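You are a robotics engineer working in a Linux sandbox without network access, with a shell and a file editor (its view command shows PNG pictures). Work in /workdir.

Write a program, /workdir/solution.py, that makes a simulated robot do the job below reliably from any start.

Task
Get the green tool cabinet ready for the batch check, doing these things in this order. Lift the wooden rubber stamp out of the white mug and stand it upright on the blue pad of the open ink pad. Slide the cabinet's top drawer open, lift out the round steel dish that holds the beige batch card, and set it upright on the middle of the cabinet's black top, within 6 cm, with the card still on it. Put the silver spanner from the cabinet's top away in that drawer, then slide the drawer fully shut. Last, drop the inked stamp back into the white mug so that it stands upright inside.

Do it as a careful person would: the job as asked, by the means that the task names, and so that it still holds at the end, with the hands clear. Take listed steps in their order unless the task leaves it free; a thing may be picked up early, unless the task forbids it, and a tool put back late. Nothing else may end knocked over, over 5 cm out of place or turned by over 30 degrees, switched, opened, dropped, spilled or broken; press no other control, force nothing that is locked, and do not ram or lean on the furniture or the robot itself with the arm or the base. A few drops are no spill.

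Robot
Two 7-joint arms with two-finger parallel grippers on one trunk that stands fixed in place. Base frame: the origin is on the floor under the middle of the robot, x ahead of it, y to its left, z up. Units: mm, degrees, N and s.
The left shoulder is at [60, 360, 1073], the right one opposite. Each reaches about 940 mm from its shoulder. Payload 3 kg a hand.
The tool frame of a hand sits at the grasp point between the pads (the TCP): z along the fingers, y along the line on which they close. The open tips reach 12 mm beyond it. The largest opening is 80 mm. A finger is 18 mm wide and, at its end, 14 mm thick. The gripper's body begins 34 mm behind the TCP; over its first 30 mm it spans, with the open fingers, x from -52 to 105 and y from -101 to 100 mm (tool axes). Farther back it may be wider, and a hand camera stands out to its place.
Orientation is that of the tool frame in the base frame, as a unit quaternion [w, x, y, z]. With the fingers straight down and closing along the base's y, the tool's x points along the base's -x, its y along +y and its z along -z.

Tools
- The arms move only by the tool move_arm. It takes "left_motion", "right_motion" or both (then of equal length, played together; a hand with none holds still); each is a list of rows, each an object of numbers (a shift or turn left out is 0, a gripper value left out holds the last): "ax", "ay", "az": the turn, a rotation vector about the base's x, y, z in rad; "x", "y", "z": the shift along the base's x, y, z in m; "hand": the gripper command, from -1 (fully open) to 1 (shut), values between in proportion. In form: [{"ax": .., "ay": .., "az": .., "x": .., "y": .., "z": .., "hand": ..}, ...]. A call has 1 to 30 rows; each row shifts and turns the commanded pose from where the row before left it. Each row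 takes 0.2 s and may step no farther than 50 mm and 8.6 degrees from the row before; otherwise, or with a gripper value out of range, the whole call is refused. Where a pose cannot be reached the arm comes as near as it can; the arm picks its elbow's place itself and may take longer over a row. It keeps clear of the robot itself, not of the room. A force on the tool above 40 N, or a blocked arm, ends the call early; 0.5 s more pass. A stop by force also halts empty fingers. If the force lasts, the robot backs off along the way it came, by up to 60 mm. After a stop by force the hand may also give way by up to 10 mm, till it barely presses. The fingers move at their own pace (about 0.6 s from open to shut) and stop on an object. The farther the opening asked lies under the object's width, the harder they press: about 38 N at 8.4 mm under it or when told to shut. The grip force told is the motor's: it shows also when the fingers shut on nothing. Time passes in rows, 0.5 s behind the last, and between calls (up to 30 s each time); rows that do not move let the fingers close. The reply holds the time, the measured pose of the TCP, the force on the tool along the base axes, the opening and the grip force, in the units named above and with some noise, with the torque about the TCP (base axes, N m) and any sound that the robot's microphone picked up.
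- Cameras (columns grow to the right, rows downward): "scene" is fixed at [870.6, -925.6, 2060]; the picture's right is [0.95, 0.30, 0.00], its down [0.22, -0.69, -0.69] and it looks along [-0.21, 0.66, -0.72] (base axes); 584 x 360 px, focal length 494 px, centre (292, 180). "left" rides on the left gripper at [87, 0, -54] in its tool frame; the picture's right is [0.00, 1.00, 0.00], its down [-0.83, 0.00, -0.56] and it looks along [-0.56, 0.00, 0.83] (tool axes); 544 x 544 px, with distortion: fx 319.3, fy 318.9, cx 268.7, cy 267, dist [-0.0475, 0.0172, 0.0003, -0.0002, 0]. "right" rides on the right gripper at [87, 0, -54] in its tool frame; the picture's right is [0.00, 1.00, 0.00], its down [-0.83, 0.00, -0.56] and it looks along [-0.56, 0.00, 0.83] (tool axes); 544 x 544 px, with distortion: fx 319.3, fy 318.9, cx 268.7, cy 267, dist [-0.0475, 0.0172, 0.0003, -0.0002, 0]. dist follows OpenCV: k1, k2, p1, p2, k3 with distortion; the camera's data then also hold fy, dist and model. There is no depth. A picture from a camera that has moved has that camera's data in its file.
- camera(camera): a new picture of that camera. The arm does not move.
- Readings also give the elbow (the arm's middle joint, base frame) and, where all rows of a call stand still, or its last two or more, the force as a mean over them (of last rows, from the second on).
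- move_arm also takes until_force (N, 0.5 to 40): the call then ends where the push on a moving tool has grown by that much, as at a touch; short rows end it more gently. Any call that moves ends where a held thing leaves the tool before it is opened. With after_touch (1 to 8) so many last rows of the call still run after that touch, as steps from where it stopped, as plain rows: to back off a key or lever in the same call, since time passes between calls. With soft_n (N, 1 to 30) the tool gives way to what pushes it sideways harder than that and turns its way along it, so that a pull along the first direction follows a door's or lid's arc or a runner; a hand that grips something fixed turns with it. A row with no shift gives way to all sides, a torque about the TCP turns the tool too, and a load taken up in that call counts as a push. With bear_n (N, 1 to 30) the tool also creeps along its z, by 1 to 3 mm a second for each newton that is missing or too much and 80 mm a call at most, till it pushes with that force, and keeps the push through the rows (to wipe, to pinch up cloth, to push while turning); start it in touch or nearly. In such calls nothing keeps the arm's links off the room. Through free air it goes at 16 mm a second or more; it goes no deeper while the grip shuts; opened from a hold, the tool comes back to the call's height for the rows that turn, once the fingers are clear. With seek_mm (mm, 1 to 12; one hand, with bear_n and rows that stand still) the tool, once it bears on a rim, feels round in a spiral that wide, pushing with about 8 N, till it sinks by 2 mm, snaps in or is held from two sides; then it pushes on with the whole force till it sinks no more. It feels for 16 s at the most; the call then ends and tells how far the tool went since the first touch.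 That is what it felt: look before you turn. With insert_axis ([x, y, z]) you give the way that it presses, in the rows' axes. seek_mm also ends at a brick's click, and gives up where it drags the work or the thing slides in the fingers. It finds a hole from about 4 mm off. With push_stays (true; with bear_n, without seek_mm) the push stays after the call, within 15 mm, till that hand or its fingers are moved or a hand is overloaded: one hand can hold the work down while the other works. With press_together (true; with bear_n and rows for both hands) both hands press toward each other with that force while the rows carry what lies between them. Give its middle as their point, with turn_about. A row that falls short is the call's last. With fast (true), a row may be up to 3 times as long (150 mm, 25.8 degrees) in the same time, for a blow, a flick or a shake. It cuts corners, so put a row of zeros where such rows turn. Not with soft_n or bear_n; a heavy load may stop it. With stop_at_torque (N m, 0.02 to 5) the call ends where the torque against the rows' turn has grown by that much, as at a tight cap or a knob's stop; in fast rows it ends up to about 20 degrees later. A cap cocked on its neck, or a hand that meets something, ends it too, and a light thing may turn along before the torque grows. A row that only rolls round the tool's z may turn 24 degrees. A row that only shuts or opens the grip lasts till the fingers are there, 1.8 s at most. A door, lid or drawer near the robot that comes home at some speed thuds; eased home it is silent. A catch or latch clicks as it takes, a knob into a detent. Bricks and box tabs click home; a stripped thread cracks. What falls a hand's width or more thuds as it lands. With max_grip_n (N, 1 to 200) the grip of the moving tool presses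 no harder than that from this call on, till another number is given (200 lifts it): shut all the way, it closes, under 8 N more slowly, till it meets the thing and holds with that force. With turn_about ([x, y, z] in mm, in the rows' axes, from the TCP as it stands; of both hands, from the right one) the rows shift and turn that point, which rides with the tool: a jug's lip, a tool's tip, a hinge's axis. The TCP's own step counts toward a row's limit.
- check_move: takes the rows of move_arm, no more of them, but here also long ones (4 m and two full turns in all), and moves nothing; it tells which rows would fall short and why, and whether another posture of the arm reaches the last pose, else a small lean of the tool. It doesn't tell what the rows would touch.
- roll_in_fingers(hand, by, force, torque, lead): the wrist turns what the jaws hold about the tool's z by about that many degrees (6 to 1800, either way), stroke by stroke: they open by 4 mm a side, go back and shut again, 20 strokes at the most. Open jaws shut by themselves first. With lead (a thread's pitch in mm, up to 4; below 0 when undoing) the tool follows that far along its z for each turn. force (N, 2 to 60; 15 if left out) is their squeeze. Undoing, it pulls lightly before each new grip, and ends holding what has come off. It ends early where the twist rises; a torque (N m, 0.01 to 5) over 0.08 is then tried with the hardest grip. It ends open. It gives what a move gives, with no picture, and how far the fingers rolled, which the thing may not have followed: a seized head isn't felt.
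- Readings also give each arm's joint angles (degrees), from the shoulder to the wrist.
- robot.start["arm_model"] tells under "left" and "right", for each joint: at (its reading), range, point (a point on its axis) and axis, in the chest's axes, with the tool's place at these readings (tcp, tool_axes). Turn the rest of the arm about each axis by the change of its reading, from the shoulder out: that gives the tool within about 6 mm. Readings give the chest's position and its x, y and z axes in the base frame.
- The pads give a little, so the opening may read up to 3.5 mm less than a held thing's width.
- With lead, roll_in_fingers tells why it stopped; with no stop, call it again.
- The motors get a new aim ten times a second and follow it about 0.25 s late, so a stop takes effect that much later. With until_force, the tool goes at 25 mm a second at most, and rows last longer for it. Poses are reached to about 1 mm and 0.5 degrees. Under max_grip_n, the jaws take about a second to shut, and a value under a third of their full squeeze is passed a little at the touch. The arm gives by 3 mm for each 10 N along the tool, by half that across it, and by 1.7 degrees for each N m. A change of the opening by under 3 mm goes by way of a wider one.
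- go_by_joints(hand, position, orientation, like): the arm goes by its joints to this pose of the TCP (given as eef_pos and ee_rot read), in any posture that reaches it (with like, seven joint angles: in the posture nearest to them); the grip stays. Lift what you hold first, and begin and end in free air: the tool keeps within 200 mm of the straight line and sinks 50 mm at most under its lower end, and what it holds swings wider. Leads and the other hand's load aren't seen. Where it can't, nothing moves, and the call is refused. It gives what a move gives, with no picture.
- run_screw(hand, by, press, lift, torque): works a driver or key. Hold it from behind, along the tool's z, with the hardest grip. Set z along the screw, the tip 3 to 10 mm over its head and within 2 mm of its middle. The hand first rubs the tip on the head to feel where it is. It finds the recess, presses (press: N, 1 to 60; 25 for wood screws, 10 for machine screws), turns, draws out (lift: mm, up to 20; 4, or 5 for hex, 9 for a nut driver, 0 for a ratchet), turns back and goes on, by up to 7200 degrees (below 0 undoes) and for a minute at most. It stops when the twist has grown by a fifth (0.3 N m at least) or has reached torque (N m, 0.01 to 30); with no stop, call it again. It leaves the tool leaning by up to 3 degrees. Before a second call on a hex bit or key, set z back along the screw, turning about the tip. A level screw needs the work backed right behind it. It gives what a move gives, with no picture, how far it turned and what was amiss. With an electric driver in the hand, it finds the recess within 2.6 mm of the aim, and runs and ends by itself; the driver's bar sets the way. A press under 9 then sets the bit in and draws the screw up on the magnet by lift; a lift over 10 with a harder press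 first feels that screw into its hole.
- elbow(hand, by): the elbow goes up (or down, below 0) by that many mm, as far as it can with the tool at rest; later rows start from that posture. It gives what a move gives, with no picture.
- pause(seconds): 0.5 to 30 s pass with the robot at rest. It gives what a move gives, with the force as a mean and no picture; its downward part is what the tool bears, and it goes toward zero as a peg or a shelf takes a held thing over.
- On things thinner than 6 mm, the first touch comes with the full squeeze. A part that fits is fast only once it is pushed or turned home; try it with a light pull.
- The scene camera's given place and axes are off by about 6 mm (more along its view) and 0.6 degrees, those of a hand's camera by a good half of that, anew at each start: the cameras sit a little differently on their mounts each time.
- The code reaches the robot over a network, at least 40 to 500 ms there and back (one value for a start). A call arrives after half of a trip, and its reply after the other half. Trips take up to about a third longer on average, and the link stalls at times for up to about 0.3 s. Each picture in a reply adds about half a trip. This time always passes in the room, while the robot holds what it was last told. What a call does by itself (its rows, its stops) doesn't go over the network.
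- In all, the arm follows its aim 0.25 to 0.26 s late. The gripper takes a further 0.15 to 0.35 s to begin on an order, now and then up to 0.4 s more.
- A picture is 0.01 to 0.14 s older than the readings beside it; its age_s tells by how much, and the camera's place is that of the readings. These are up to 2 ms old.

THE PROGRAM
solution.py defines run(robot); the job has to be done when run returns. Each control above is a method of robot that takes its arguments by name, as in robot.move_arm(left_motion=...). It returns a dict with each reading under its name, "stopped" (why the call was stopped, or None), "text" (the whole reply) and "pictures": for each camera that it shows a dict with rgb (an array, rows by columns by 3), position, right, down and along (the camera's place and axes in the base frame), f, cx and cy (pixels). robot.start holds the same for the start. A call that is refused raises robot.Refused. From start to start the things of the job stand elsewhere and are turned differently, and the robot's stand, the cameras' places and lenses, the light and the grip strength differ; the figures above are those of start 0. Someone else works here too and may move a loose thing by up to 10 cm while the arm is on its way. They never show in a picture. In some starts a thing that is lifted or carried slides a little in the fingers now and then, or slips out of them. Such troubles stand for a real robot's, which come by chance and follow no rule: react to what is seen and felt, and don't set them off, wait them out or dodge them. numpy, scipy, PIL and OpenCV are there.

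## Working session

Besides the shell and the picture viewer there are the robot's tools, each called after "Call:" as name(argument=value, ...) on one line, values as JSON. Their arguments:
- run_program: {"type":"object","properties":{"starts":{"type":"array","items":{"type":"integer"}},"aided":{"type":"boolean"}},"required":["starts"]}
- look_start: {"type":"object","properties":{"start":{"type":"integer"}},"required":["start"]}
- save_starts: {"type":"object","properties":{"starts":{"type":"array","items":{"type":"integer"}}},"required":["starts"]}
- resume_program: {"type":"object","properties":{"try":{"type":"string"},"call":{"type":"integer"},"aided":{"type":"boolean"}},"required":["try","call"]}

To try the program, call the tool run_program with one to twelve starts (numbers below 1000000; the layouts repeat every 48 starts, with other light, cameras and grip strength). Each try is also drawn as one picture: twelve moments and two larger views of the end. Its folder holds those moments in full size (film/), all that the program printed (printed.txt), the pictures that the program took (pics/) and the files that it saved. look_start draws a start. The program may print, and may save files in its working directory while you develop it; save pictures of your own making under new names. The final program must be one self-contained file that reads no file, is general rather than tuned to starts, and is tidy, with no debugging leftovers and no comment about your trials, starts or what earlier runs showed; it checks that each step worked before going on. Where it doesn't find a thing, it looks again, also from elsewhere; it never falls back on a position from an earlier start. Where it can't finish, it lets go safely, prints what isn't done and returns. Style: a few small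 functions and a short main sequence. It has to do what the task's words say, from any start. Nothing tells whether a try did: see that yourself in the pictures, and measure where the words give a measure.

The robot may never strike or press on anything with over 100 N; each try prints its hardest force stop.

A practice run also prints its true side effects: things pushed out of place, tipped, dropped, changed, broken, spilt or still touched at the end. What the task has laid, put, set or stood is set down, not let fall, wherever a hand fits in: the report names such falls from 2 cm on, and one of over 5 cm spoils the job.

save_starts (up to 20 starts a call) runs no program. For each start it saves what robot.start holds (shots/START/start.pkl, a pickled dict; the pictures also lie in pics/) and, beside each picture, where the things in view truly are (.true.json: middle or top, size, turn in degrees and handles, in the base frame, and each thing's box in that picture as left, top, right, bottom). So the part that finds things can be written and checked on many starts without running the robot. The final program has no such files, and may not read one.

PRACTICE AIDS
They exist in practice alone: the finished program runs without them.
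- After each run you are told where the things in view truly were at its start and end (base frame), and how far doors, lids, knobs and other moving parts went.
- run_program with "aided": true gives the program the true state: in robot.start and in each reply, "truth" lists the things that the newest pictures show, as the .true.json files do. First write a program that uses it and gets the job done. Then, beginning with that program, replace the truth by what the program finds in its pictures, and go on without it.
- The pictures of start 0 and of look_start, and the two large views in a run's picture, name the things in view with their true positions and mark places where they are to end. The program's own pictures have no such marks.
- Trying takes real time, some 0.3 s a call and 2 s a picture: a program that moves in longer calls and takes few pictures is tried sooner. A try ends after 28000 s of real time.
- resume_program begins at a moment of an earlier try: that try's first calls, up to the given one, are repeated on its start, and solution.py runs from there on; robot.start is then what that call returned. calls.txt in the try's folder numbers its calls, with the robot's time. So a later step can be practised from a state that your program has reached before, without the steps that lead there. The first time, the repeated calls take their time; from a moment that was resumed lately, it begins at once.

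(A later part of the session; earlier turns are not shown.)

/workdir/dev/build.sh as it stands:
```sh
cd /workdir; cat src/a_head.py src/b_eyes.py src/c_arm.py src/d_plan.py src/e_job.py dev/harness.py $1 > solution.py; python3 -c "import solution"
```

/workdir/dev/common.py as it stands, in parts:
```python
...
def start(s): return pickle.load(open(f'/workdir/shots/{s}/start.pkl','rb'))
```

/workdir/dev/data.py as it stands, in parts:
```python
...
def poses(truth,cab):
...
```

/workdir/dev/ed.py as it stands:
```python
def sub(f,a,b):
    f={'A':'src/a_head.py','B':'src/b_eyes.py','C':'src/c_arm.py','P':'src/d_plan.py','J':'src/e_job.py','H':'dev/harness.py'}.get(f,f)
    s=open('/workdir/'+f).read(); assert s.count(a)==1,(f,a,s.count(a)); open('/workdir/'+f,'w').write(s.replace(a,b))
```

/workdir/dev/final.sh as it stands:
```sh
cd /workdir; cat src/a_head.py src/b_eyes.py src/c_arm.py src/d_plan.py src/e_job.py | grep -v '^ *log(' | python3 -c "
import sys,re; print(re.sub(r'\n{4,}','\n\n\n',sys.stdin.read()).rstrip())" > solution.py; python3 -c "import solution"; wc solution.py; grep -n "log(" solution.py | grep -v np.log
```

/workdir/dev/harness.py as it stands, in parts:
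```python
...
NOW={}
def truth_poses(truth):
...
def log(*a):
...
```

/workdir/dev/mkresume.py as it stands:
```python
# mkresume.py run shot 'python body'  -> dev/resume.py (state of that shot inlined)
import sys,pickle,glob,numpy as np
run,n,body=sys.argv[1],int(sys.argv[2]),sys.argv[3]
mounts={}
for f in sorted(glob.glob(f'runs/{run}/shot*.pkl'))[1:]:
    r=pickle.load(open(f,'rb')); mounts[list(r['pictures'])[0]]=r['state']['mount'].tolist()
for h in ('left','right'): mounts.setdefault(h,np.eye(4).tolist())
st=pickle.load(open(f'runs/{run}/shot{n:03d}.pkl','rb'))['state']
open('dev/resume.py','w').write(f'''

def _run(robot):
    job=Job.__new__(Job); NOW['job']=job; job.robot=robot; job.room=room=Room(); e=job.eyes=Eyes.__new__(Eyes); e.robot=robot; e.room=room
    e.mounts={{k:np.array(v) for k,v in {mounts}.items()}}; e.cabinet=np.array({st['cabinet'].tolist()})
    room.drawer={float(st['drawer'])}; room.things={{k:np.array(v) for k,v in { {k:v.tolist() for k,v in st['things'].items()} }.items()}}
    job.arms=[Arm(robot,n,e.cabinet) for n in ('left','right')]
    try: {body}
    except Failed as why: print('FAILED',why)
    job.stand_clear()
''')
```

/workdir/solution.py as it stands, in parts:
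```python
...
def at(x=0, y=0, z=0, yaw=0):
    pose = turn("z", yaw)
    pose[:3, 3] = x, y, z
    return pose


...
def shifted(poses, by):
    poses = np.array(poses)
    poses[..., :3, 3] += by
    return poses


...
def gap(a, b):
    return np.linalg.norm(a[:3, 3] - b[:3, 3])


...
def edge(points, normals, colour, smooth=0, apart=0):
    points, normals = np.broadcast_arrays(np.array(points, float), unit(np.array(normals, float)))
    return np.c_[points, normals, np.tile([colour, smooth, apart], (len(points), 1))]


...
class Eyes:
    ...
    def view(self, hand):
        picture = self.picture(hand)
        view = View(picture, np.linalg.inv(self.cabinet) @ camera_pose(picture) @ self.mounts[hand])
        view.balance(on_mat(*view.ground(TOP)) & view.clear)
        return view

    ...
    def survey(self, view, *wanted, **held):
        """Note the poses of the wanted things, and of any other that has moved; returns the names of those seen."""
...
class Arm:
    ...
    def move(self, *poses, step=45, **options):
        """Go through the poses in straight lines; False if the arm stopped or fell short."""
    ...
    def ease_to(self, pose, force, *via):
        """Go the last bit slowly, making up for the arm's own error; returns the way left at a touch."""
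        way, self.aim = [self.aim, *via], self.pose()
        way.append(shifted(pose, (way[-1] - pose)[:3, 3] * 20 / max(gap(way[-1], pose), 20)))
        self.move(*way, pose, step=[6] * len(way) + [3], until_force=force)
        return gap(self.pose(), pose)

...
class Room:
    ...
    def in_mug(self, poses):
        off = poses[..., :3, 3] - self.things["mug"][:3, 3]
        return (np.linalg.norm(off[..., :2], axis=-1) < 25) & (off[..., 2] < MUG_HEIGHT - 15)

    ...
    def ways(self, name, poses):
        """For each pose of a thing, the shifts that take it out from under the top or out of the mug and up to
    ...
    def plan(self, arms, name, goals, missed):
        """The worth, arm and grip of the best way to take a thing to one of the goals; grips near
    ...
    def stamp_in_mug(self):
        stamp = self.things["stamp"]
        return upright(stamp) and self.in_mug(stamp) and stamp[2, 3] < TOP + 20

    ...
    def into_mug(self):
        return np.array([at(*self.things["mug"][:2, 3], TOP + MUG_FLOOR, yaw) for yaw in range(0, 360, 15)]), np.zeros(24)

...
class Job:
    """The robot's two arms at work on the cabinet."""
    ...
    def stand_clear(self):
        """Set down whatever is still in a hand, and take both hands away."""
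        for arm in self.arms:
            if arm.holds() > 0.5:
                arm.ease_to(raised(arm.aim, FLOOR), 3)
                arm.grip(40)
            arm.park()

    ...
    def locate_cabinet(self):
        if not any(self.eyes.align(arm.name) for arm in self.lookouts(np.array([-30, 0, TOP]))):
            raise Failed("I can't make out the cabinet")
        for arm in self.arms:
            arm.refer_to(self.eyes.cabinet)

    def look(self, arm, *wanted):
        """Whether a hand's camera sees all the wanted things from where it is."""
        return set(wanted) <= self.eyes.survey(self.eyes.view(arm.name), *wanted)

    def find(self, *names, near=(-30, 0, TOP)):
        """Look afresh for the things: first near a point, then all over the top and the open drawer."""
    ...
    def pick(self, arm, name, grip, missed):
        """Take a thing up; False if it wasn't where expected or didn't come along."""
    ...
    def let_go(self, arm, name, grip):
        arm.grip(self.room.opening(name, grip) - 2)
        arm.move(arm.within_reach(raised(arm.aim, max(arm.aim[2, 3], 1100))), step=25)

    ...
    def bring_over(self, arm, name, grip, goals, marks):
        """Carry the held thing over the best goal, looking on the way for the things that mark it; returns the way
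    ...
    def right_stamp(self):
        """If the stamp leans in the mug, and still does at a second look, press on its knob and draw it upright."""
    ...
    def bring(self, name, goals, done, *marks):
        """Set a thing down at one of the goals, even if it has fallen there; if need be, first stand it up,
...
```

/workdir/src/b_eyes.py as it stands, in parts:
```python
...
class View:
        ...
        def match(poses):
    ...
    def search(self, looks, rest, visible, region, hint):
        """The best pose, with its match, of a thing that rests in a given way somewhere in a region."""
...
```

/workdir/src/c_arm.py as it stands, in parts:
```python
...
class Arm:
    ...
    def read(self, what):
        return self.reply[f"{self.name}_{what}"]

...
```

```bash
cd /workdir; grep -n "" runs/081_start625/log.txt | head -40; ls runs/*/log.txt | wc -l; cat dev/mugtest.py dev/leantest.py
```

```text
1:#1 3.2 L go_b 0  [-322.8  661.8 1350.1] F [ 0  0 -1] w 79.9 q [-26  -9   0  87   0 102   0]
2:#2 5.8 R go_b 0  [-260.6   -1.1 1370.1] F [-1  0  0] w 80.1 q [16  3 14 72 -5 98 29]
3:#3 camera right
4:cabinet [815.2 -99.1] 0.10 rough [817.1 -97.4]
5:#4 8.0 R go_b 0  [-260.3   -0.6 1370. ] F [0 0 0] w 80.1 q [16  3 14 72 -5 98 29]
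6:#5 camera right
7:   see mug! 0.51 [ -28 -201  960] y0 err [-2.4 -0.6 -0. ]
8:   see pad! 0.83 [ 94 136 974] y-76 err [-6.9 -1.1 -0. ] WRONG true [101 137 974] y-76 tilt 0
9:   see spanner! 0.85 [-95 139 960] y-12 err [-2.6 -1.4 -0. ]
10:   see stamp! 0.87 [ -29 -201  964] y0 err [-3.2 -0.3 -0. ]
11:plan stamp -51.9 right True knob
12:plan relay stamp 20.3 right knob
13:#6 16.6 R move 1  [-259.9    0.6 1370.3] F [0 1 0] w 38.7 q [16  3 14 72 -5 98 29]
14:#7 18.6 R go_b 0  [ -51.2 -203.7 1220.6] F [-1  0  0] w 38.7 q [  4  37   0  42   0 101   5]
15:#8 20.1 R move 2  [ -30.6 -201.8 1137.4] F [-1  0 -1] w 38.7 q [ 4 36  0 57  0 87  5]
16:#9 camera right
17:   see mug 0.65 [ -27 -201  960] y0 err [-1.2 -0.3 -0. ]
18:   see stamp! 1.10 [ -26 -201  964] y0 err [-0.  -0.3 -0. ]
19:#10 23.0 R move 5  [ -26.  -201.8 1055.6] F [0 0 0] w 38.7 q [ 4 36  0 69  0 75  5]
20:#11 25.7 R move 9 4 [ -25.5 -200.5 1033. ] F [ 1  0 -1] w 38.7 q [ 4 36  1 71  0 72  4]
21:#12 27.1 R move 1  [ -25.5 -200.4 1033.2] F [ 0 -1  0] w 30.0 q [ 4 36  1 71  0 72  4]
22:#13 29.3 R move 7  [ -25.2 -200.5 1107.2] F [0 0 0] w 0.0 q [ 4 36  1 60  0 83  4] stopped in row 7 (right hand): the held thing left the tool; the commanded pose is now the measured one
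23:      off [  0.4   0.7 -15.3] lean 0
24:#14 30.8 R move 1  [ -25.3 -200.5 1107.4] F [0 0 1] w 35.8 q [ 4 36  1 60  0 83  4]
25:#15 31.9 R move 1  [ -25.3 -200.5 1107.4] F [0 1 0] w 35.8 q [ 4 36  1 60  0 83  4]
26:#16 33.4 R move 3  [ -49.5 -201.9 1218. ] F [ 0  0 -1] w 35.8 q [  4  38   1  42   0 100   4]
27:#17 35.8 R go_b 0  [-258.5 -200.9 1369.7] F [0 0 1] w 35.8 q [  6 -10   1  88  -1  94   7]
28:#18 camera right
29:   see mug 0.61 [ -29 -202  960] y0 err [-3.3 -0.9 -0. ]
30:   see pad 0.94 [ 93 134 974] y-76 err [-7.6 -2.6 -0. ] WRONG true [101 137 974] y-76 tilt 0
31:   see spanner 0.94 [-95 138 960] y-12 err [-3.4 -1.9 -0. ]
32:   see stamp! 0.91 [ -29 -203  964] y0 err [-3.4 -1.5 -0. ]
33:plan stamp -51.0 right True knob
34:plan relay stamp 20.3 right knob
35:#19 43.1 R move 1  [-258.9 -200.8 1370.2] F [0 0 0] w 37.9 q [  6 -10   1  88  -1  94   7]
36:#20 45.6 R go_b 0  [ -49.1 -204.8 1220. ] F [0 0 0] w 37.9 q [  4  39   1  39   0 102   5]
37:#21 47.1 R move 2  [ -28.8 -204.5 1139.2] F [-1  1  0] w 37.9 q [ 4 37  1 55  0 88  5]
38:#22 camera right
39:   see mug 0.64 [ -27 -201  960] y0 err [-1.2 -0.5 -0. ]
40:   see stamp! 1.12 [ -25 -202  964] y0 err [ 0.2  0.1 -0. ]
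228

# ---- dev: take the stamp out of the mug and put it back, at many leans
def _run(robot):
    job=Job(robot); room=job.room; job.locate_cabinet(); job.find("mug","stamp","pad","spanner")
    kind=KINDS['stamp']; base=kind.costs.copy(); leans=np.round(np.degrees(np.arccos(-kind.grips[:,2,2].clip(-1,1))))
    rng=np.random.default_rng(int(abs(robot.start['left_eef_pos'][0])*10))
    def state(arm):
        T=truth_poses(robot._r.camera(camera='scene')['truth']); C=np.linalg.inv(job.eyes.cabinet)
        return {k:(C@v[0],v[1]) for k,v in {**NOW['truth'],**T}.items()}
    out=[]
    for lean in LEANS:
        kind.costs=base*0+12*abs(leans-lean)/8+rng.uniform(0,3,len(base))
        worth,arm,grip=room.plan(job.arms,'stamp',room.into_mug(),[])
        got=int(np.round(np.degrees(np.arccos(-grip[2,2].clip(-1,1)))))
        a=state(arm); log('plan TEST',got)
        if not job.pick(arm,'stamp',grip,[]): ok=None
        else:
            b=state(arm); ok=job.put(arm,'stamp',grip,room.into_mug,('mug',)); c=state(arm)
            out.append('%s%d:%.0f/%.0f/t%d'%(arm.name[0],got,gap(a['mug'][0],b['mug'][0]),gap(b['mug'][0],c['mug'][0]),c['stamp'][1])+('' if ok else ' FELL'))
        if not ok or not room.stamp_in_mug():
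            out.append('redo'); kind.costs=base; job.find('mug','stamp'); job.bring('stamp',room.into_mug,room.stamp_in_mug,'mug')
    print(*out); job.stand_clear()
LEANS=[32,40,48,24,32,56,40,48,8]
_sd=Job.set_down
def _s(self,arm,name,way,grip):
    calls=self.robot; trail=[]; C=np.linalg.inv(self.eyes.cabinet)
    def peek(tag):
        T=truth_poses(calls._r.camera(camera='scene')['truth'])
        if 'mug' not in T: T=truth_poses(calls._r.camera(camera=arm.name)['truth'])
        if 'mug' in T: trail.append('%s %s t%d'%(tag,np.round((C@T['mug'][0])[:2,3]).astype(int),T['mug'][1]))
    g,e=arm.grip,arm.ease_to
    def gg(o): r=g(o); peek('open'); return r
    def ee(*a): peek('above'); r=e(*a); peek('down'); return r
    arm.grip,arm.ease_to=gg,ee
    try: return _sd(self,arm,name,way,grip)
    finally: del arm.grip,arm.ease_to; peek('away'); log('plan TRAIL',*trail)
Job.set_down=_s
LEANS=[40,48,40,48,40,48,32,16,0,48,40,48]

# ---- dev: let the stamp fall askew into the mug, then see whether the program rights it
def _run(robot):
    job=Job(robot); room=job.room; job.locate_cabinet(); job.find("mug","stamp","pad","spanner")
    rng=np.random.default_rng(int(abs(robot.start['left_eef_pos'][0])*10)); C=np.linalg.inv(job.eyes.cabinet); out=[]
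    def state():
        T={**NOW['truth'],**truth_poses(robot._r.camera(camera='scene')['truth'])}; return {k:(C@v[0],v[1]) for k,v in T.items()}
    missed=[]
    for trial in range(8):
        worth,arm,grip=room.plan(job.arms,'stamp',room.into_mug(),missed)
        if not job.pick(arm,'stamp',grip,missed): out.append('nopick'); job.bring('stamp',room.into_mug,room.stamp_in_mug,'mug'); continue
        missed.clear(); over=job.bring_over(arm,'stamp',grip,room.into_mug,())
        if not over: out.append('lost'); job.let_go(arm,'stamp',grip); job.find('mug','stamp'); job.bring('stamp',room.into_mug,room.stamp_in_mug,'mug'); continue
        (goal,_,near,above,view),grip=over
        place=goal@np.linalg.inv(grip); s=rng.choice([-1,1]); tilt=rng.uniform(21,27)
        off=rng.uniform(6,9); along=rng.uniform(-3,3); askew=lambda z: place@at(along,s*off,z)@turn('x',s*tilt)@grip
        arm.move(above,near,step=25); arm.ease_to(shifted(goal,[0,0,45]),3); arm.ease_to(askew(45),4); arm.ease_to(askew(26),3)
        job.let_go(arm,'stamp',grip); log('plan TEST',trial)
        try:
            job.find('mug','stamp',near=place[:3,3]); a=state(); leans=room.stamp_leans()
            job.bring('stamp',room.into_mug,room.stamp_in_mug,'mug'); b=state()
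            out.append('t%d%s>t%d/%.0f'%(a['stamp'][1],'L'*bool(leans),b['stamp'][1],gap(a['mug'][0],b['mug'][0])))
        except Failed as why: out.append('FAILED %s t%d'%(why,state()['stamp'][1])); break
    print(*out); job.stand_clear()
```

```bash
cd /workdir; cat > /tmp/st.py <<'E'
import glob,re,numpy as np
rows=[];miss=0
for f in sorted(glob.glob('runs/*/log.txt')):
    if int(f.split('/')[1][:3])<20: continue
    L=open(f).read().split('\n')
    for i,l in enumerate(L):
        if 'camera' in l and l.startswith('#') and i and ' move ' in L[i-1]:
            blk=[]
            for m in L[i+1:i+8]:
                if not m.startswith('   see'): break
                blk.append(m)
            st=[b for b in blk if 'stamp!' in b and ' 964]' in b and 'err' in b]
            nxt=L[i+1+len(blk)] if i+1+len(blk)<len(L) else ''
            if not st or ' move ' not in nxt or any('mug!' in b for b in blk): continue
            nn=L[i+2+len(blk)] if i+2+len(blk)<len(L) else ''
            if not re.search(r'move \d+ 4 ',nn): continue
            mg=[b for b in blk if 'see mug' in b and 'err' in b]
            e=lambda b:[float(x) for x in re.search(r'err \[([^\]]*)\]',b).group(1).split()][:2]
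            if not mg: miss+=1; continue
            rows.append([float(mg[0].split()[2]),*e(mg[0]),*e(st[0])])
r=np.array(rows); print(len(r),miss)
P=lambda v:np.round(np.percentile(v,[0,5,50,95,99,100]),2)
print('score',P(r[:,0])); print('mug err',P(np.hypot(r[:,1],r[:,2]))); print('stamp err',P(np.hypot(r[:,3],r[:,4]))); print('mean err',P(np.hypot(r[:,1]+r[:,3],r[:,2]+r[:,4])/2))
print('diff',P(np.hypot(r[:,1]-r[:,3],r[:,2]-r[:,4])), 'dx',P(r[:,1]-r[:,3]),'dy',P(r[:,2]-r[:,4]))
E
python /tmp/st.py
```

```text
476 0
score [0.32 0.49 0.6  0.69 0.76 0.8 ]
mug err [0.1  0.3  1.13 2.75 3.46 4.03]
stamp err [0.1  0.36 1.39 3.34 4.9  6.31]
mean err [0.05 0.24 1.1  2.93 3.62 5.06]
diff [0.   0.28 1.26 2.43 3.06 5.9 ] dx [-2.4 -1.5 -0.3  1.9  2.4  5.9] dy [-2.9  -1.7  -0.1   1.8   2.82  3.8 ]
```

```bash
cd /workdir; cat dev/ed.py | head -20; grep -n "self.look(" src/*.py; python - <<'E'
import sys; sys.path.insert(0,'dev')
from ed import sub
sub('J','''    def look(self, arm, *wanted):
        """Whether a hand's camera sees all the wanted things from where it is."""
        return set(wanted) <= self.eyes.survey(self.eyes.view(arm.name), *wanted)
''','''    def look(self, arm, name):
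        """Whether a hand's camera sees a thing from where it is; with the stamp in it, the mug is noted afresh too."""
        around = ["mug"] * (name == "stamp" and bool(self.room.stamp_in_mug()))
        return name in self.eyes.survey(self.eyes.view(arm.name), name, *around)
''')
sub('P','''        its carrying height; the stamp rises away from a near edge."""''','''        its carrying height.  In the mug the fingers meet the stamp halfway and lift it along the mug's axis;
        higher up it rises away from a near edge."""''')
sub('P','''            ways[:, 2, 2] += 62 * self.in_mug(poses)
''','''            inside = self.in_mug(poses)
            ways[inside, 2, 2] += 62
            ways[inside, :3, :2] += (self.things["mug"] - poses[inside])[:, None, :2, 3] * [[0.5], [1], [1]]
''')
E
cat > dev/offtest.py <<'E'

# ---- dev: set the stamp down off the mug's axis, then take it out again with the plain plan
def _run(robot):
    job=Job(robot); room=job.room; job.locate_cabinet(); job.find("mug","stamp","pad","spanner")
    rng=np.random.default_rng(int(abs(robot.start['left_eef_pos'][0])*10)); C=np.linalg.inv(job.eyes.cabinet); out=[]
    def state():
        T={**NOW['truth'],**truth_poses(robot._r.camera(camera='scene')['truth'])}; return {k:(C@v[0],v[1]) for k,v in T.items()}
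    for trial in range(7):
        missed=[]; job.right_stamp()
        worth,arm,grip=room.plan(job.arms,'stamp',room.into_mug(),missed); a=state(); off=(a['stamp'][0]-a['mug'][0])[:3,3]
        y=(room.things['stamp']@grip)[:3,1]; log('plan TEST',trial)
        ok=job.pick(arm,'stamp',grip,missed); b=state()
        out.append('%.0f(%.0f)%s/%.0f'%(np.hypot(*off[:2]),abs(off@y),'ok' if ok else 'MISS' if missed else 'lost',gap(a['mug'][0],b['mug'][0])))
        if not ok: job.bring('stamp',room.into_mug,room.stamp_in_mug,'mug'); continue
        over=job.bring_over(arm,'stamp',grip,room.into_mug,())
        if not over: out.append('slip'); job.let_go(arm,'stamp',grip); job.find('mug','stamp'); job.bring('stamp',room.into_mug,room.stamp_in_mug,'mug'); continue
        (goal,_,near,above,view),grip=over
        place=goal@np.linalg.inv(grip); s=rng.choice([-1,1])
        arm.move(above,near,step=25); arm.ease_to(shifted(goal,[0,0,23]),3); arm.ease_to(place@at(0,s*rng.uniform(5,7.5),21)@grip,3)
        job.let_go(arm,'stamp',grip)
        job.find('mug','stamp',near=place[:3,3]); job.bring('stamp',room.into_mug,room.stamp_in_mug,'mug')
    print(*out); job.stand_clear()
E
python dev/mkresume.py 081_start625 5 'job.find("mug","stamp"); job.bring("stamp", room.on_pad, room.stamp_on_pad, "pad")'; sh dev/build.sh dev/resume.py
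```

```text
def sub(f,a,b):
    f={'A':'src/a_head.py','B':'src/b_eyes.py','C':'src/c_arm.py','P':'src/d_plan.py','J':'src/e_job.py','H':'dev/harness.py'}.get(f,f)
    s=open('/workdir/'+f).read(); assert s.count(a)==1,(f,a,s.count(a)); open('/workdir/'+f,'w').write(s.replace(a,b))
src/e_job.py:63:        return any(arm.move(pose) and self.look(arm, name) for pose in (view, farther))
```

Call:
resume_program(try="080_start625", call=16, aided=true)

```text
start 625: the program ran to its end; ended at 160 s after 61 calls; force stops 0; side effects: none; picture: runs/084_start625/film.png
truly, at the start (base frame, mm): rubber stamp middle [790.0, -300.0, 1003.0], turned 0.0 degrees; ink pad top [916.0, 38.0, 974.0], turned -76.0 degrees; top tool cabinet drawer middle [719.0, -100.0, 872.0], slid to 0.0 (shut 0.0, open 375.0); tool cabinet top top [818.0, -100.0, 960.0], turned -90.0 degrees; spanner middle [723.0, 41.0, 964.0], turned -11.0 degrees; enamel mug middle [805.0, -300.0, 1000.0], turned 0.0 degrees
truly, at the end (base frame, mm): rubber stamp middle [917.0, 38.0, 1013.0], turned 104.0 degrees; ink pad top [915.0, 39.0, 974.0], turned -76.0 degrees; top tool cabinet drawer middle [719.0, -100.0, 872.0], slid to 0.0 (shut 0.0, open 375.0); spanner middle [723.0, 41.0, 964.0], turned -11.0 degrees; enamel mug middle [806.0, -297.0, 1000.0], turned 0.0 degrees
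truly, parts that move: top tool cabinet drawer slides from 0 (shut) to 375 (open) mm: 0 at the start, 0 to 0 on the way, 0 at the end; second tool cabinet drawer slides from 0 (shut) to 375 (open) mm: 0 at the start, 0 to 0 on the way, 0 at the end; third tool cabinet drawer slides from 0 (shut) to 375 (open) mm: 0 at the start, 0 to 0 on the way, 0 at the end; fourth tool cabinet drawer slides from 0 (shut) to 375 (open) mm: 0 at the start, 0 to 0 on the way, 0 at the end
```

```bash
cd /workdir; cut -c1-190 runs/084_start625/log.txt | head -60; sh dev/build.sh dev/offtest.py
```

```text
#1 34.8 L go_b 0  [-319.1  662.8 1350.2] F [0 1 0] w 79.9 q [-26  -9   1  87   0 102   0]
#2 35.9 R move 1  [ -48.3 -202.  1220.7] F [0 0 0] w 35.9 q [  5  39   0  39   0 102   5]
#3 38.0 R go_b 0  [-259.9    0.2 1370.4] F [0 0 0] w 35.9 q [30  3 -1 72 -4 98 28]
#4 camera right
   see mug! 0.51 [ -28 -199  960] y0 err [-2.7 -0.8 -0. ]
   see pad 0.82 [ 94 135 974] y-76 err [-7.1 -1.4 -0. ] WRONG true [101 137 974] y-76 tilt 0
   see spanner 0.85 [-95 139 960] y-12 err [-2.6 -1.7 -0. ]
   see stamp! 0.84 [ -27 -195  964] y0 err [-2.9 -0.2 -0. ]
plan stamp -51.0 right True knob
plan relay stamp 20.4 right knob
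#5 45.7 R move 1  [-259.8    0.3 1370.3] F [0 1 1] w 37.8 q [30  3 -1 72 -4 98 28]
#6 47.9 R go_b 0  [ -49.2 -201.3 1219.9] F [-1 -1  0] w 37.8 q [  5  39  -1  40   1 102   5]
#7 49.2 R move 2  [ -28.7 -197.5 1138.1] F [0 0 0] w 37.8 q [ 5 37 -1 55  1 88  5]
#8 camera right
   see mug! 0.65 [ -26 -199  960] y0 err [-0.7 -1.1 -0. ]
   see stamp! 1.13 [ -24 -195  964] y0 err [ 0.5  0.1 -0. ]
#9 52.4 R move 5  [ -25.8 -198.4 1056.5] F [ 0  0 -1] w 37.8 q [ 5 36 -1 69  1 75  4]
#10 55.1 R move 9 4 [ -25.  -197.2 1032.7] F [0 0 0] w 37.8 q [ 6 36 -1 71  0 72  5]
#11 56.4 R move 1  [ -25.  -197.2 1032.7] F [1 2 1] w 30.2 q [ 6 36 -1 71  0 72  5]
#12 58.7 R move 7  [ -25.4 -196.1 1123.2] F [1 0 0] w 30.2 q [ 6 37 -1 57  0 86  5]
#13 camera right
   held stamp! 0.96 [ -25 -195 1055] y-8 err [-0.4  0.6  1.3]
   see mug 0.53 [ -26 -199  960] y-59 err [-0.7 -0.8 -0. ]
#14 62.4 R move 8  [ -89.9   -2.2 1119.6] F [0 0 0] w 30.2 q [ 16  32   8  67  -6  82 -14]
      off [-0.8 -2.8 -2.3] lean 1
#15 camera right
   held stamp! 0.93 [ -91   -3 1051] y30 err [-0.4 -0.8  0.3]
   see spanner 0.63 [-92 139 960] y-12 err [-0.  -0.9 -0. ]
#16 64.9 R move 2  [ -90.6   -2.4 1120.4] F [1 1 0] w 30.2 q [ 16  31   8  67  -6  82 -14]
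#17 70.4 R move 23 3 [ -88.7    0.6 1028.8] F [ 1  0 -1] w 30.2 q [ 16  33   8  78  -6  69 -14] stopped in row 21 (right hand): touch
early 0.5363216837733109
#18 71.9 R move 1  [ -88.6    0.5 1029.1] F [0 0 0] w 35.9 q [ 16  33   8  78  -6  70 -14]
#19 73.4 R move 3  [ -88.8    0.4 1099.5] F [-1  0  0] w 35.9 q [ 16  32   8  69  -5  79 -14]
#20 74.5 R move 1  [ -88.7    1.7 1136.1] F [ 1 -1  0] w 35.9 q [ 16  33   8  63  -6  85 -14]
#21 camera right
   see spanner 0.77 [-92 139 960] y-11 err [-0.1 -1.  -0. ]
   see stamp! 1.02 [-89   0 960] y28 err [-0.6 -1.6 -0. ]
plan stamp 16.7 left True knob
#22 77.2 R move 2  [ -96.5   -1.7 1220.5] F [ 0 -1  0] w 35.9 q [ 18  38   8  40  -6 102 -15]
#23 80.4 R go_b 0  [-319.9 -463.2 1349.4] F [0 1 0] w 35.9 q [-26  -9   1  87   0 102   0]
#24 82.1 L move 1  [-319.1  662.8 1350.2] F [0 0 0] w 38.2 q [-26  -9   1  87   0 102   0]
#25 85.0 L go_b 0  [ -86.3   74.6 1219.9] F [0 0 0] w 38.2 q [  1  35  31  64  29  68 -75]
#26 86.3 L move 2  [ -87.4   73.9 1140.6] F [0 0 0] w 38.2 q [ -1  35  32  75  32  58 -82]
#27 camera left
   see stamp! 1.04 [-87   2 960] y29 err [ 1.1  0.5 -0. ]
#28 90.1 L move 7  [ -87.3    1.3 1055.6] F [-1  0  0] w 38.2 q [  7  44  31  74  29  47 -80]
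#29 92.8 L move 9 4 [ -86.1    4.3 1030.2] F [0 0 0] w 38.2 q [  8  45  30  75  31  46 -83]
#30 94.1 L move 1  [ -86.5    4.  1030.3] F [0 0 0] w 29.9 q [  8  45  30  75  32  45 -84]
#31 96.5 L move 7  [ -87.     4.  1124.5] F [0 0 0] w 29.9 q [  8  40  29  69  29  53 -76]
#32 camera left
   held stamp! 0.87 [ -86    0 1053] y26 err [ 0.8 -0.5 -1.5]
#33 100.8 L move 12  [ -15.2   44.5 1134.8] F [-1  0  1] w 0.0 q [ 40  36 -14  77   7  21   1] heard: thud stopped in row 12 (left hand): the held thing left the tool; the commanded pose is 
      off [-13.3  -6.7  -3.3] lean 47
#34 102.3 L move 1  [ -14.3   44.9 1135.1] F [ 1  0 -1] w 35.8 q [ 40  36 -14  76   7  21   1]
#35 103.4 L move 1  [ -14.3   44.9 1135.2] F [1 0 0] w 35.8 q [ 40  36 -14  76   7  21   1]
#36 104.7 L move 2  [ -14.7   43.9 1220.9] F [0 0 0] w 35.8 q [ 40  35 -14  66   6  33   2]
#37 108.4 L go_b 0  [-318.9  662.8 1350.3] F [ 1  0 -1] w 35.8 q [-24  -9  -1  87   0 102   0]
#38 112.0 R go_b 0  [-245.    43.5 1369.8] F [1 0 1] w 35.9 q [ 36  11  -4  62  -4 100  31]
#39 camera right
   see mug 0.66 [ -28 -199  960] y0 err [-2.6 -0.8 -0. ]
```

Call:
run_program(starts=[1,2,5,10,17,36], aided=true)

```text
start 1: the program ran to its end; ended at 216 s after 139 calls; force stops 0; side effects: none; picture: runs/085_start1/film.png
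truly, at the start (base frame, mm): rubber stamp middle [790.0, -300.0, 1003.0], turned 0.0 degrees; ink pad top [916.0, 38.0, 974.0], turned -76.0 degrees; top tool cabinet drawer middle [719.0, -100.0, 872.0], slid to 0.0 (shut 0.0, open 375.0); tool cabinet top top [818.0, -100.0, 960.0], turned -90.0 degrees; spanner middle [723.0, 41.0, 964.0], turned -11.0 degrees; enamel mug middle [805.0, -300.0, 1000.0], turned 0.0 degrees
truly, at the end (base frame, mm): rubber stamp middle [786.0, -302.0, 1003.0], turned -3.0 degrees; ink pad top [916.0, 38.0, 974.0], turned -76.0 degrees; top tool cabinet drawer middle [719.0, -100.0, 872.0], slid to 0.0 (shut 0.0, open 375.0); tool cabinet top top [818.0, -100.0, 960.0], turned -90.0 degrees; spanner middle [723.0, 41.0, 964.0], turned -11.0 degrees; enamel mug middle [799.0, -298.0, 1000.0], turned 0.0 degrees
truly, parts that move: top tool cabinet drawer slides from 0 (shut) to 375 (open) mm: 0 at the start, 0 to 0 on the way, 0 at the end; second tool cabinet drawer slides from 0 (shut) to 375 (open) mm: 0 at the start, 0 to 0 on the way, 0 at the end; third tool cabinet drawer slides from 0 (shut) to 375 (open) mm: 0 at the start, 0 to 0 on the way, 0 at the end
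1(0)ok/0 5(5)ok/0 5(5)ok/0 3(0)ok/0 3(3)ok/0 5(5)ok/0 5(5)ok/0

start 2: the program ran to its end; ended at 214 s after 143 calls; force stops 0; side effects: none; picture: runs/085_start2/film.png
truly, at the start (base frame, mm): rubber stamp middle [761.0, -200.0, 1003.0], turned 0.0 degrees; ink pad top [918.0, 220.0, 974.0], turned 60.0 degrees; top tool cabinet drawer middle [769.0, 0.0, 872.0], slid to 0.0 (shut 0.0, open 375.0); tool cabinet top top [868.0, 0.0, 960.0], turned -90.0 degrees; spanner middle [711.0, 13.0, 964.0], turned 127.0 degrees; enamel mug middle [776.0, -200.0, 1000.0], turned 0.0 degrees
truly, at the end (base frame, mm): rubber stamp middle [751.0, -196.0, 1003.0], turned -3.0 degrees; ink pad top [918.0, 220.0, 974.0], turned 60.0 degrees; top tool cabinet drawer middle [769.0, 0.0, 872.0], slid to 0.0 (shut 0.0, open 375.0); tool cabinet top top [868.0, 0.0, 960.0], turned -90.0 degrees; spanner middle [711.0, 13.0, 964.0], turned 127.0 degrees; enamel mug middle [767.0, -194.0, 1000.0], turned -3.0 degrees; rubber mallet middle [420.0, -778.0, 929.0], turned 85.0 degrees
truly, parts that move: top tool cabinet drawer slides from 0 (shut) to 375 (open) mm: 0 at the start, 0 to 0 on the way, 0 at the end; second tool cabinet drawer slides from 0 (shut) to 375 (open) mm: 0 at the start, 0 to 0 on the way, 0 at the end; third tool cabinet drawer slides from 0 (shut) to 375 (open) mm: 0 at the start, 0 to 0 on the way, 0 at the end
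0(0)ok/0 2(1)ok/0 3(1)ok/0 5(5)ok/0 1(0)ok/0 4(4)ok/0 2(1)ok/0

start 5: the program ran to its end; ended at 248 s after 158 calls; force stops 0; side effects: none; picture: runs/085_start5/film.png
truly, at the start (base frame, mm): rubber stamp middle [786.0, -200.0, 1003.0], turned 0.0 degrees; ink pad top [811.0, 241.0, 974.0], turned -180.0 degrees; top tool cabinet drawer middle [719.0, 0.0, 872.0], slid to 0.0 (shut 0.0, open 375.0); tool cabinet top top [818.0, 0.0, 960.0], turned -90.0 degrees; spanner middle [656.0, -120.0, 964.0], turned -101.0 degrees; enamel mug middle [801.0, -200.0, 1000.0], turned 0.0 degrees; ink pad middle [811.0, 205.0, 968.0], turned -180.0 degrees
truly, at the end (base frame, mm): rubber stamp middle [788.0, -210.0, 1003.0], turned -180.0 degrees; ink pad top [811.0, 241.0, 974.0], turned -180.0 degrees; top tool cabinet drawer middle [719.0, 0.0, 872.0], slid to 0.0 (shut 0.0, open 375.0); tool cabinet top top [818.0, 0.0, 960.0], turned -90.0 degrees; spanner middle [656.0, -120.0, 964.0], turned -101.0 degrees; enamel mug middle [803.0, -206.0, 1000.0], turned 0.0 degrees
truly, parts that move: top tool cabinet drawer slides from 0 (shut) to 375 (open) mm: 0 at the start, 0 to 0 on the way, 0 at the end; second tool cabinet drawer slides from 0 (shut) to 375 (open) mm: 0 at the start, 0 to 0 on the way, 0 at the end; third tool cabinet drawer slides from 0 (shut) to 375 (open) mm: 0 at the start, 0 to 0 on the way, 0 at the end
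0(0)ok/0 5(5)ok/0 5(2)ok/0 2(1)ok/0 6(6)ok/0 3(1)ok/1 5(2)ok/1

start 10: the program ran to its end; ended at 224 s after 137 calls; force stops 0; side effects: none; picture: runs/085_start10/film.png
truly, at the start (base frame, mm): rubber stamp middle [717.0, 414.0, 1003.0], turned 45.0 degrees; ink pad top [433.0, 681.0, 974.0], turned -144.0 degrees; top tool cabinet drawer middle [579.0, 509.0, 872.0], slid to 0.0 (shut 0.0, open 375.0); tool cabinet top top [649.0, 578.0, 960.0], turned -45.0 degrees; spanner middle [529.0, 438.0, 964.0], turned 134.0 degrees; enamel mug middle [728.0, 425.0, 1000.0], turned 45.0 degrees; ink pad middle [454.0, 652.0, 968.0], turned -144.0 degrees
truly, at the end (base frame, mm): rubber stamp middle [720.0, 409.0, 1003.0], turned 49.0 degrees; ink pad top [433.0, 681.0, 974.0], turned -144.0 degrees; top tool cabinet drawer middle [579.0, 509.0, 872.0], slid to 0.0 (shut 0.0, open 375.0); tool cabinet top top [649.0, 578.0, 960.0], turned -45.0 degrees; spanner middle [529.0, 438.0, 964.0], turned 134.0 degrees; enamel mug middle [726.0, 423.0, 1000.0], turned 46.0 degrees; ink pad middle [454.0, 652.0, 968.0], turned -144.0 degrees; green sole unit middle [458.0, -670.0, 921.0], turned 135.0 degrees
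truly, parts that move: top tool cabinet drawer slides from 0 (shut) to 375 (open) mm: 0 at the start, 0 to 0 on the way, 0 at the end; second tool cabinet drawer slides from 0 (shut) to 375 (open) mm: 0 at the start, 0 to 0 on the way, 0 at the end; third tool cabinet drawer slides from 0 (shut) to 375 (open) mm: 0 at the start, 0 to 0 on the way, 0 at the end
0(0)ok/0 5(5)lost/0 1(1)ok/0 5(5)ok/1 2(2)ok/0 2(0)ok/0 2(2)ok/0

start 17: the program ran to its end; ended at 205 s after 142 calls; force stops 0; side effects: none; picture: runs/085_start17/film.png
truly, at the start (base frame, mm): rubber stamp middle [714.0, -200.0, 1003.0], turned 0.0 degrees; ink pad top [718.0, 246.0, 974.0], turned -101.0 degrees; top tool cabinet drawer middle [719.0, 0.0, 872.0], slid to 0.0 (shut 0.0, open 375.0); tool cabinet top top [818.0, 0.0, 960.0], turned -90.0 degrees; spanner middle [637.0, -9.0, 964.0], turned -109.0 degrees; enamel mug middle [729.0, -200.0, 1000.0], turned 0.0 degrees; ink pad middle [754.0, 239.0, 968.0], turned -101.0 degrees
truly, at the end (base frame, mm): rubber stamp middle [705.0, -210.0, 1003.0], turned 0.0 degrees; ink pad top [718.0, 246.0, 974.0], turned -101.0 degrees; top tool cabinet drawer middle [719.0, 0.0, 872.0], slid to 0.0 (shut 0.0, open 375.0); tool cabinet top top [818.0, 0.0, 960.0], turned -90.0 degrees; spanner middle [637.0, -9.0, 964.0], turned -109.0 degrees; enamel mug middle [720.0, -204.0, 1000.0], turned 3.0 degrees
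truly, parts that move: top tool cabinet drawer slides from 0 (shut) to 375 (open) mm: 0 at the start, 0 to 0 on the way, 0 at the end; second tool cabinet drawer slides from 0 (shut) to 375 (open) mm: 0 at the start, 0 to 0 on the way, 0 at the end; third tool cabinet drawer slides from 0 (shut) to 375 (open) mm: 0 at the start, 0 to 0 on the way, 0 at the end
1(0)ok/0 4(4)ok/2 5(5)ok/0 5(5)ok/0 2(1)ok/0 3(0)ok/0 5(5)ok/0

start 36: the program ran to its end; ended at 192 s after 137 calls; force stops 0; side effects: none; picture: runs/085_start36/film.png
truly, at the start (base frame, mm): rubber stamp middle [800.0, -221.0, 1003.0], turned 0.0 degrees; ink pad top [837.0, 35.0, 974.0], turned -44.0 degrees; top tool cabinet drawer middle [769.0, -100.0, 872.0], slid to 0.0 (shut 0.0, open 375.0); tool cabinet top top [868.0, -100.0, 960.0], turned -90.0 degrees; spanner middle [694.0, -119.0, 964.0], turned 96.0 degrees; enamel mug middle [815.0, -221.0, 1000.0], turned 0.0 degrees
truly, at the end (base frame, mm): rubber stamp middle [801.0, -222.0, 1003.0], turned 0.0 degrees; ink pad top [837.0, 35.0, 974.0], turned -44.0 degrees; top tool cabinet drawer middle [769.0, -100.0, 872.0], slid to 0.0 (shut 0.0, open 375.0); tool cabinet top top [868.0, -100.0, 960.0], turned -90.0 degrees; spanner middle [694.0, -119.0, 964.0], turned 96.0 degrees; enamel mug middle [816.0, -216.0, 1000.0], turned 2.0 degrees
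truly, parts that move: top tool cabinet drawer slides from 0 (shut) to 375 (open) mm: 0 at the start, 0 to 0 on the way, 0 at the end; second tool cabinet drawer slides from 0 (shut) to 375 (open) mm: 0 at the start, 0 to 0 on the way, 0 at the end; third tool cabinet drawer slides from 0 (shut) to 375 (open) mm: 0 at the start, 0 to 0 on the way, 0 at the end
1(0)ok/0 5(5)ok/0 5(5)ok/3 5(5)lost/1 3(2)ok/0 4(3)ok/0 3(3)ok/1
```

```bash
cd /workdir; for s in 10 36; do echo == $s; grep -B7 -A9 "left the tool" runs/085_start$s/log.txt | cut -c1-170; done; echo; grep -c "left the tool" runs/085_*/log.txt
```

```text
== 10
#25 46.0 L move 2  [ -67.2 -166.2 1138.8] F [ 0 -1  0] w 38.1 q [-1 19 -4 83  1 78 40]
#26 camera left
   see mug! 0.65 [ -68 -162  960] y0 err [-1.  -1.1  0. ]
   see stamp! 1.15 [ -67 -157  964] y0 err [ 0.  -0.6  0. ]
#27 48.8 L move 5  [ -68.  -163.4 1056.7] F [1 0 0] w 38.1 q [-1 20 -4 93  2 66 40]
#28 51.3 L move 9 4 [ -67.8 -158.8 1033.7] F [0 0 0] w 38.1 q [-1 21 -4 96  2 63 39]
#29 52.7 L move 1  [ -67.9 -158.8 1033.7] F [0 0 1] w 30.1 q [-1 21 -4 96  2 63 39]
#30 54.9 L move 7  [ -68.9 -161.2 1114.3] F [0 0 0] w 0.1 q [-1 18 -4 88  1 74 39] stopped in row 7 (left hand): the held thing left the tool; the commanded pose is now t
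      off [-2.3 -4.4 -8.2] lean 0
#31 56.3 L move 1  [ -69.1 -161.3 1114.7] F [ 0  0 -1] w 36.2 q [-1 18 -4 88  1 74 39]
#32 57.3 L move 1  [ -69.1 -161.3 1114.7] F [0 0 0] w 36.2 q [-1 18 -4 88  1 74 39]
#33 58.7 L move 3  [ -69.1 -160.9 1219.7] F [-1  0  0] w 36.2 q [-1 20 -5 70  2 90 39]
#34 60.4 L go_b 0  [-296.8 -158.  1369.9] F [0 0 0] w 36.2 q [12 -7  4 83 -7 99 58]
#35 camera left
   see mug 0.64 [ -68 -163  960] y0 err [-0.3 -2.   0. ]
   see pad 0.89 [-81 225 974] y170 err [-1.  -2.5  0. ]
   see spanner 0.99 [-182  -13  960] y88 err [ 1.  -0.5  0. ]
== 36
#61 97.3 R move 2  [ -82.1 -118.6 1136.6] F [ 0 -1  0] w 38.1 q [12 31  0 67 -2 74 12]
#62 camera right
   see mug! 0.62 [ -72 -118  960] y1 err [-0.1 -1.  -0. ]
   see stamp! 1.16 [ -70 -121  964] y0 err [ 1.3  0.3 -0. ]
#63 99.6 R move 5  [ -71.5 -117.2 1056.8] F [0 0 1] w 38.1 q [12 34  0 74 -2 64 12]
#64 102.1 R move 9 4 [ -71.  -120.5 1033.5] F [ 0 -1  1] w 38.1 q [11 35  0 76 -2 62 12]
#65 103.3 R move 1  [ -71.1 -120.5 1033.5] F [-1  0  1] w 30.0 q [11 35  0 76 -2 62 12]
#66 105.3 R move 7  [ -71.9 -118.  1114.3] F [1 0 0] w 0.3 q [11 34  0 66 -2 73 12] stopped in row 7 (right hand): the held thing left the tool; the commanded pose is now
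      off [-2.6  3.1 -8.4] lean 8
#67 106.7 R move 1  [ -71.9 -118.2 1114.4] F [0 0 1] w 36.1 q [11 34  0 66 -2 73 12]
#68 107.5 R move 1  [ -71.9 -118.2 1114.4] F [ 0 -1 -1] w 36.1 q [11 34  0 66 -2 73 12]
#69 108.7 R move 3  [ -80.6 -119.5 1217.4] F [ 0  0 -1] w 36.1 q [12 38  0 43 -1 91 11]
#70 110.7 R go_b 0  [-298.8 -121.1 1370.3] F [1 0 0] w 36.1 q [15 -4  2 81 -2 95 16]
#71 camera right
   see mug 0.61 [ -68 -118  960] y1 err [ 3.4  0.  -0. ]
   see pad 0.97 [-31 135 974] y-43 err [ 1.3 -0.1 -0. ]
   see spanner 0.97 [-173  -19  960] y95 err [ 2.7  0.2 -0. ]

runs/085_start1/log.txt:0
runs/085_start10/log.txt:1
runs/085_start17/log.txt:0
runs/085_start2/log.txt:0
runs/085_start36/log.txt:1
runs/085_start5/log.txt:0
```

```bash
cd /workdir; cat > /tmp/st2.py <<'E'
import glob,re,numpy as np,collections
lost=collections.defaultdict(list); n=collections.Counter()
for f in sorted(glob.glob('runs/*/log.txt')):
    L=open(f).read().split('\n'); kind=None
    P=lambda l:[float(x) for x in re.search(r'\[([^\]]*)\] F',l).group(1).split()]
    W=lambda l:float(re.search(r' w ([-\d.]+)',l).group(1))
    calls=[]
    for l in L:
        m=re.match(r'   see (\w+)! \S+ \[([^\]]*)\]',l)
        if m and m.group(1)!='mug': kind=m.group(1)+'@'+m.group(2).split()[2]
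        if re.match(r'#\d+ [\d.]+ [LR] move',l): calls.append((l,kind))
    for a,b,c in zip(calls,calls[1:],calls[2:]):
        if re.search(r'move \d+ 4 ',a[0]) and ' move 1 ' in b[0] and 0.5<W(b[0])<W(a[0])-4 and P(c[0])[2]>P(b[0])[2]+5 and b[1]:
            n[b[1]]+=1
            if W(c[0])<0.5: lost[b[1]].append(round(P(c[0])[2]-P(b[0])[2]))
for k,v in n.most_common(8): print(k,v,len(lost[k]),sorted(lost[k]))
E
python /tmp/st2.py
```

```text
stamp@964 307 11 [72, 74, 75, 77, 81, 81, 86, 87, 89, 89, 90]
stamp@960 247 5 [64, 78, 82, 94, 95]
spanner@960 174 10 [77, 81, 87, 109, 110, 110, 110, 111, 112, 112]
dish@852 145 1 [179]
stamp@974 127 4 [76, 79, 79, 80]
stamp@976 98 2 [91, 139]
spanner@852 15 3 [90, 137, 216]
stamp@995 12 1 [78]
```

```bash
cd /workdir; sh dev/final.sh; cp solution.py dev/pure_v8.py; cp -r src src_bak11; diff dev/pure_v7.py dev/pure_v8.py
```

```text
 1383  9448 73607 solution.py
818c818,819
<         its carrying height; the stamp rises away from a near edge."""
---
>         its carrying height.  In the mug the fingers meet the stamp halfway and lift it along the mug's axis;
>         higher up it rises away from a near edge."""
824c825,827
<             ways[:, 2, 2] += 62 * self.in_mug(poses)
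---
>             inside = self.in_mug(poses)
>             ways[inside, 2, 2] += 62
>             ways[inside, :3, :2] += (self.things["mug"] - poses[inside])[:, None, :2, 3] * [[0.5], [1], [1]]
1069,1071c1072,1075
<     def look(self, arm, *wanted):
<         """Whether a hand's camera sees all the wanted things from where it is."""
<         return set(wanted) <= self.eyes.survey(self.eyes.view(arm.name), *wanted)
---
>     def look(self, arm, name):
>         """Whether a hand's camera sees a thing from where it is; with the stamp in it, the mug is noted afresh too."""
>         around = ["mug"] * (name == "stamp" and bool(self.room.stamp_in_mug()))
>         return name in self.eyes.survey(self.eyes.view(arm.name), name, *around)
```

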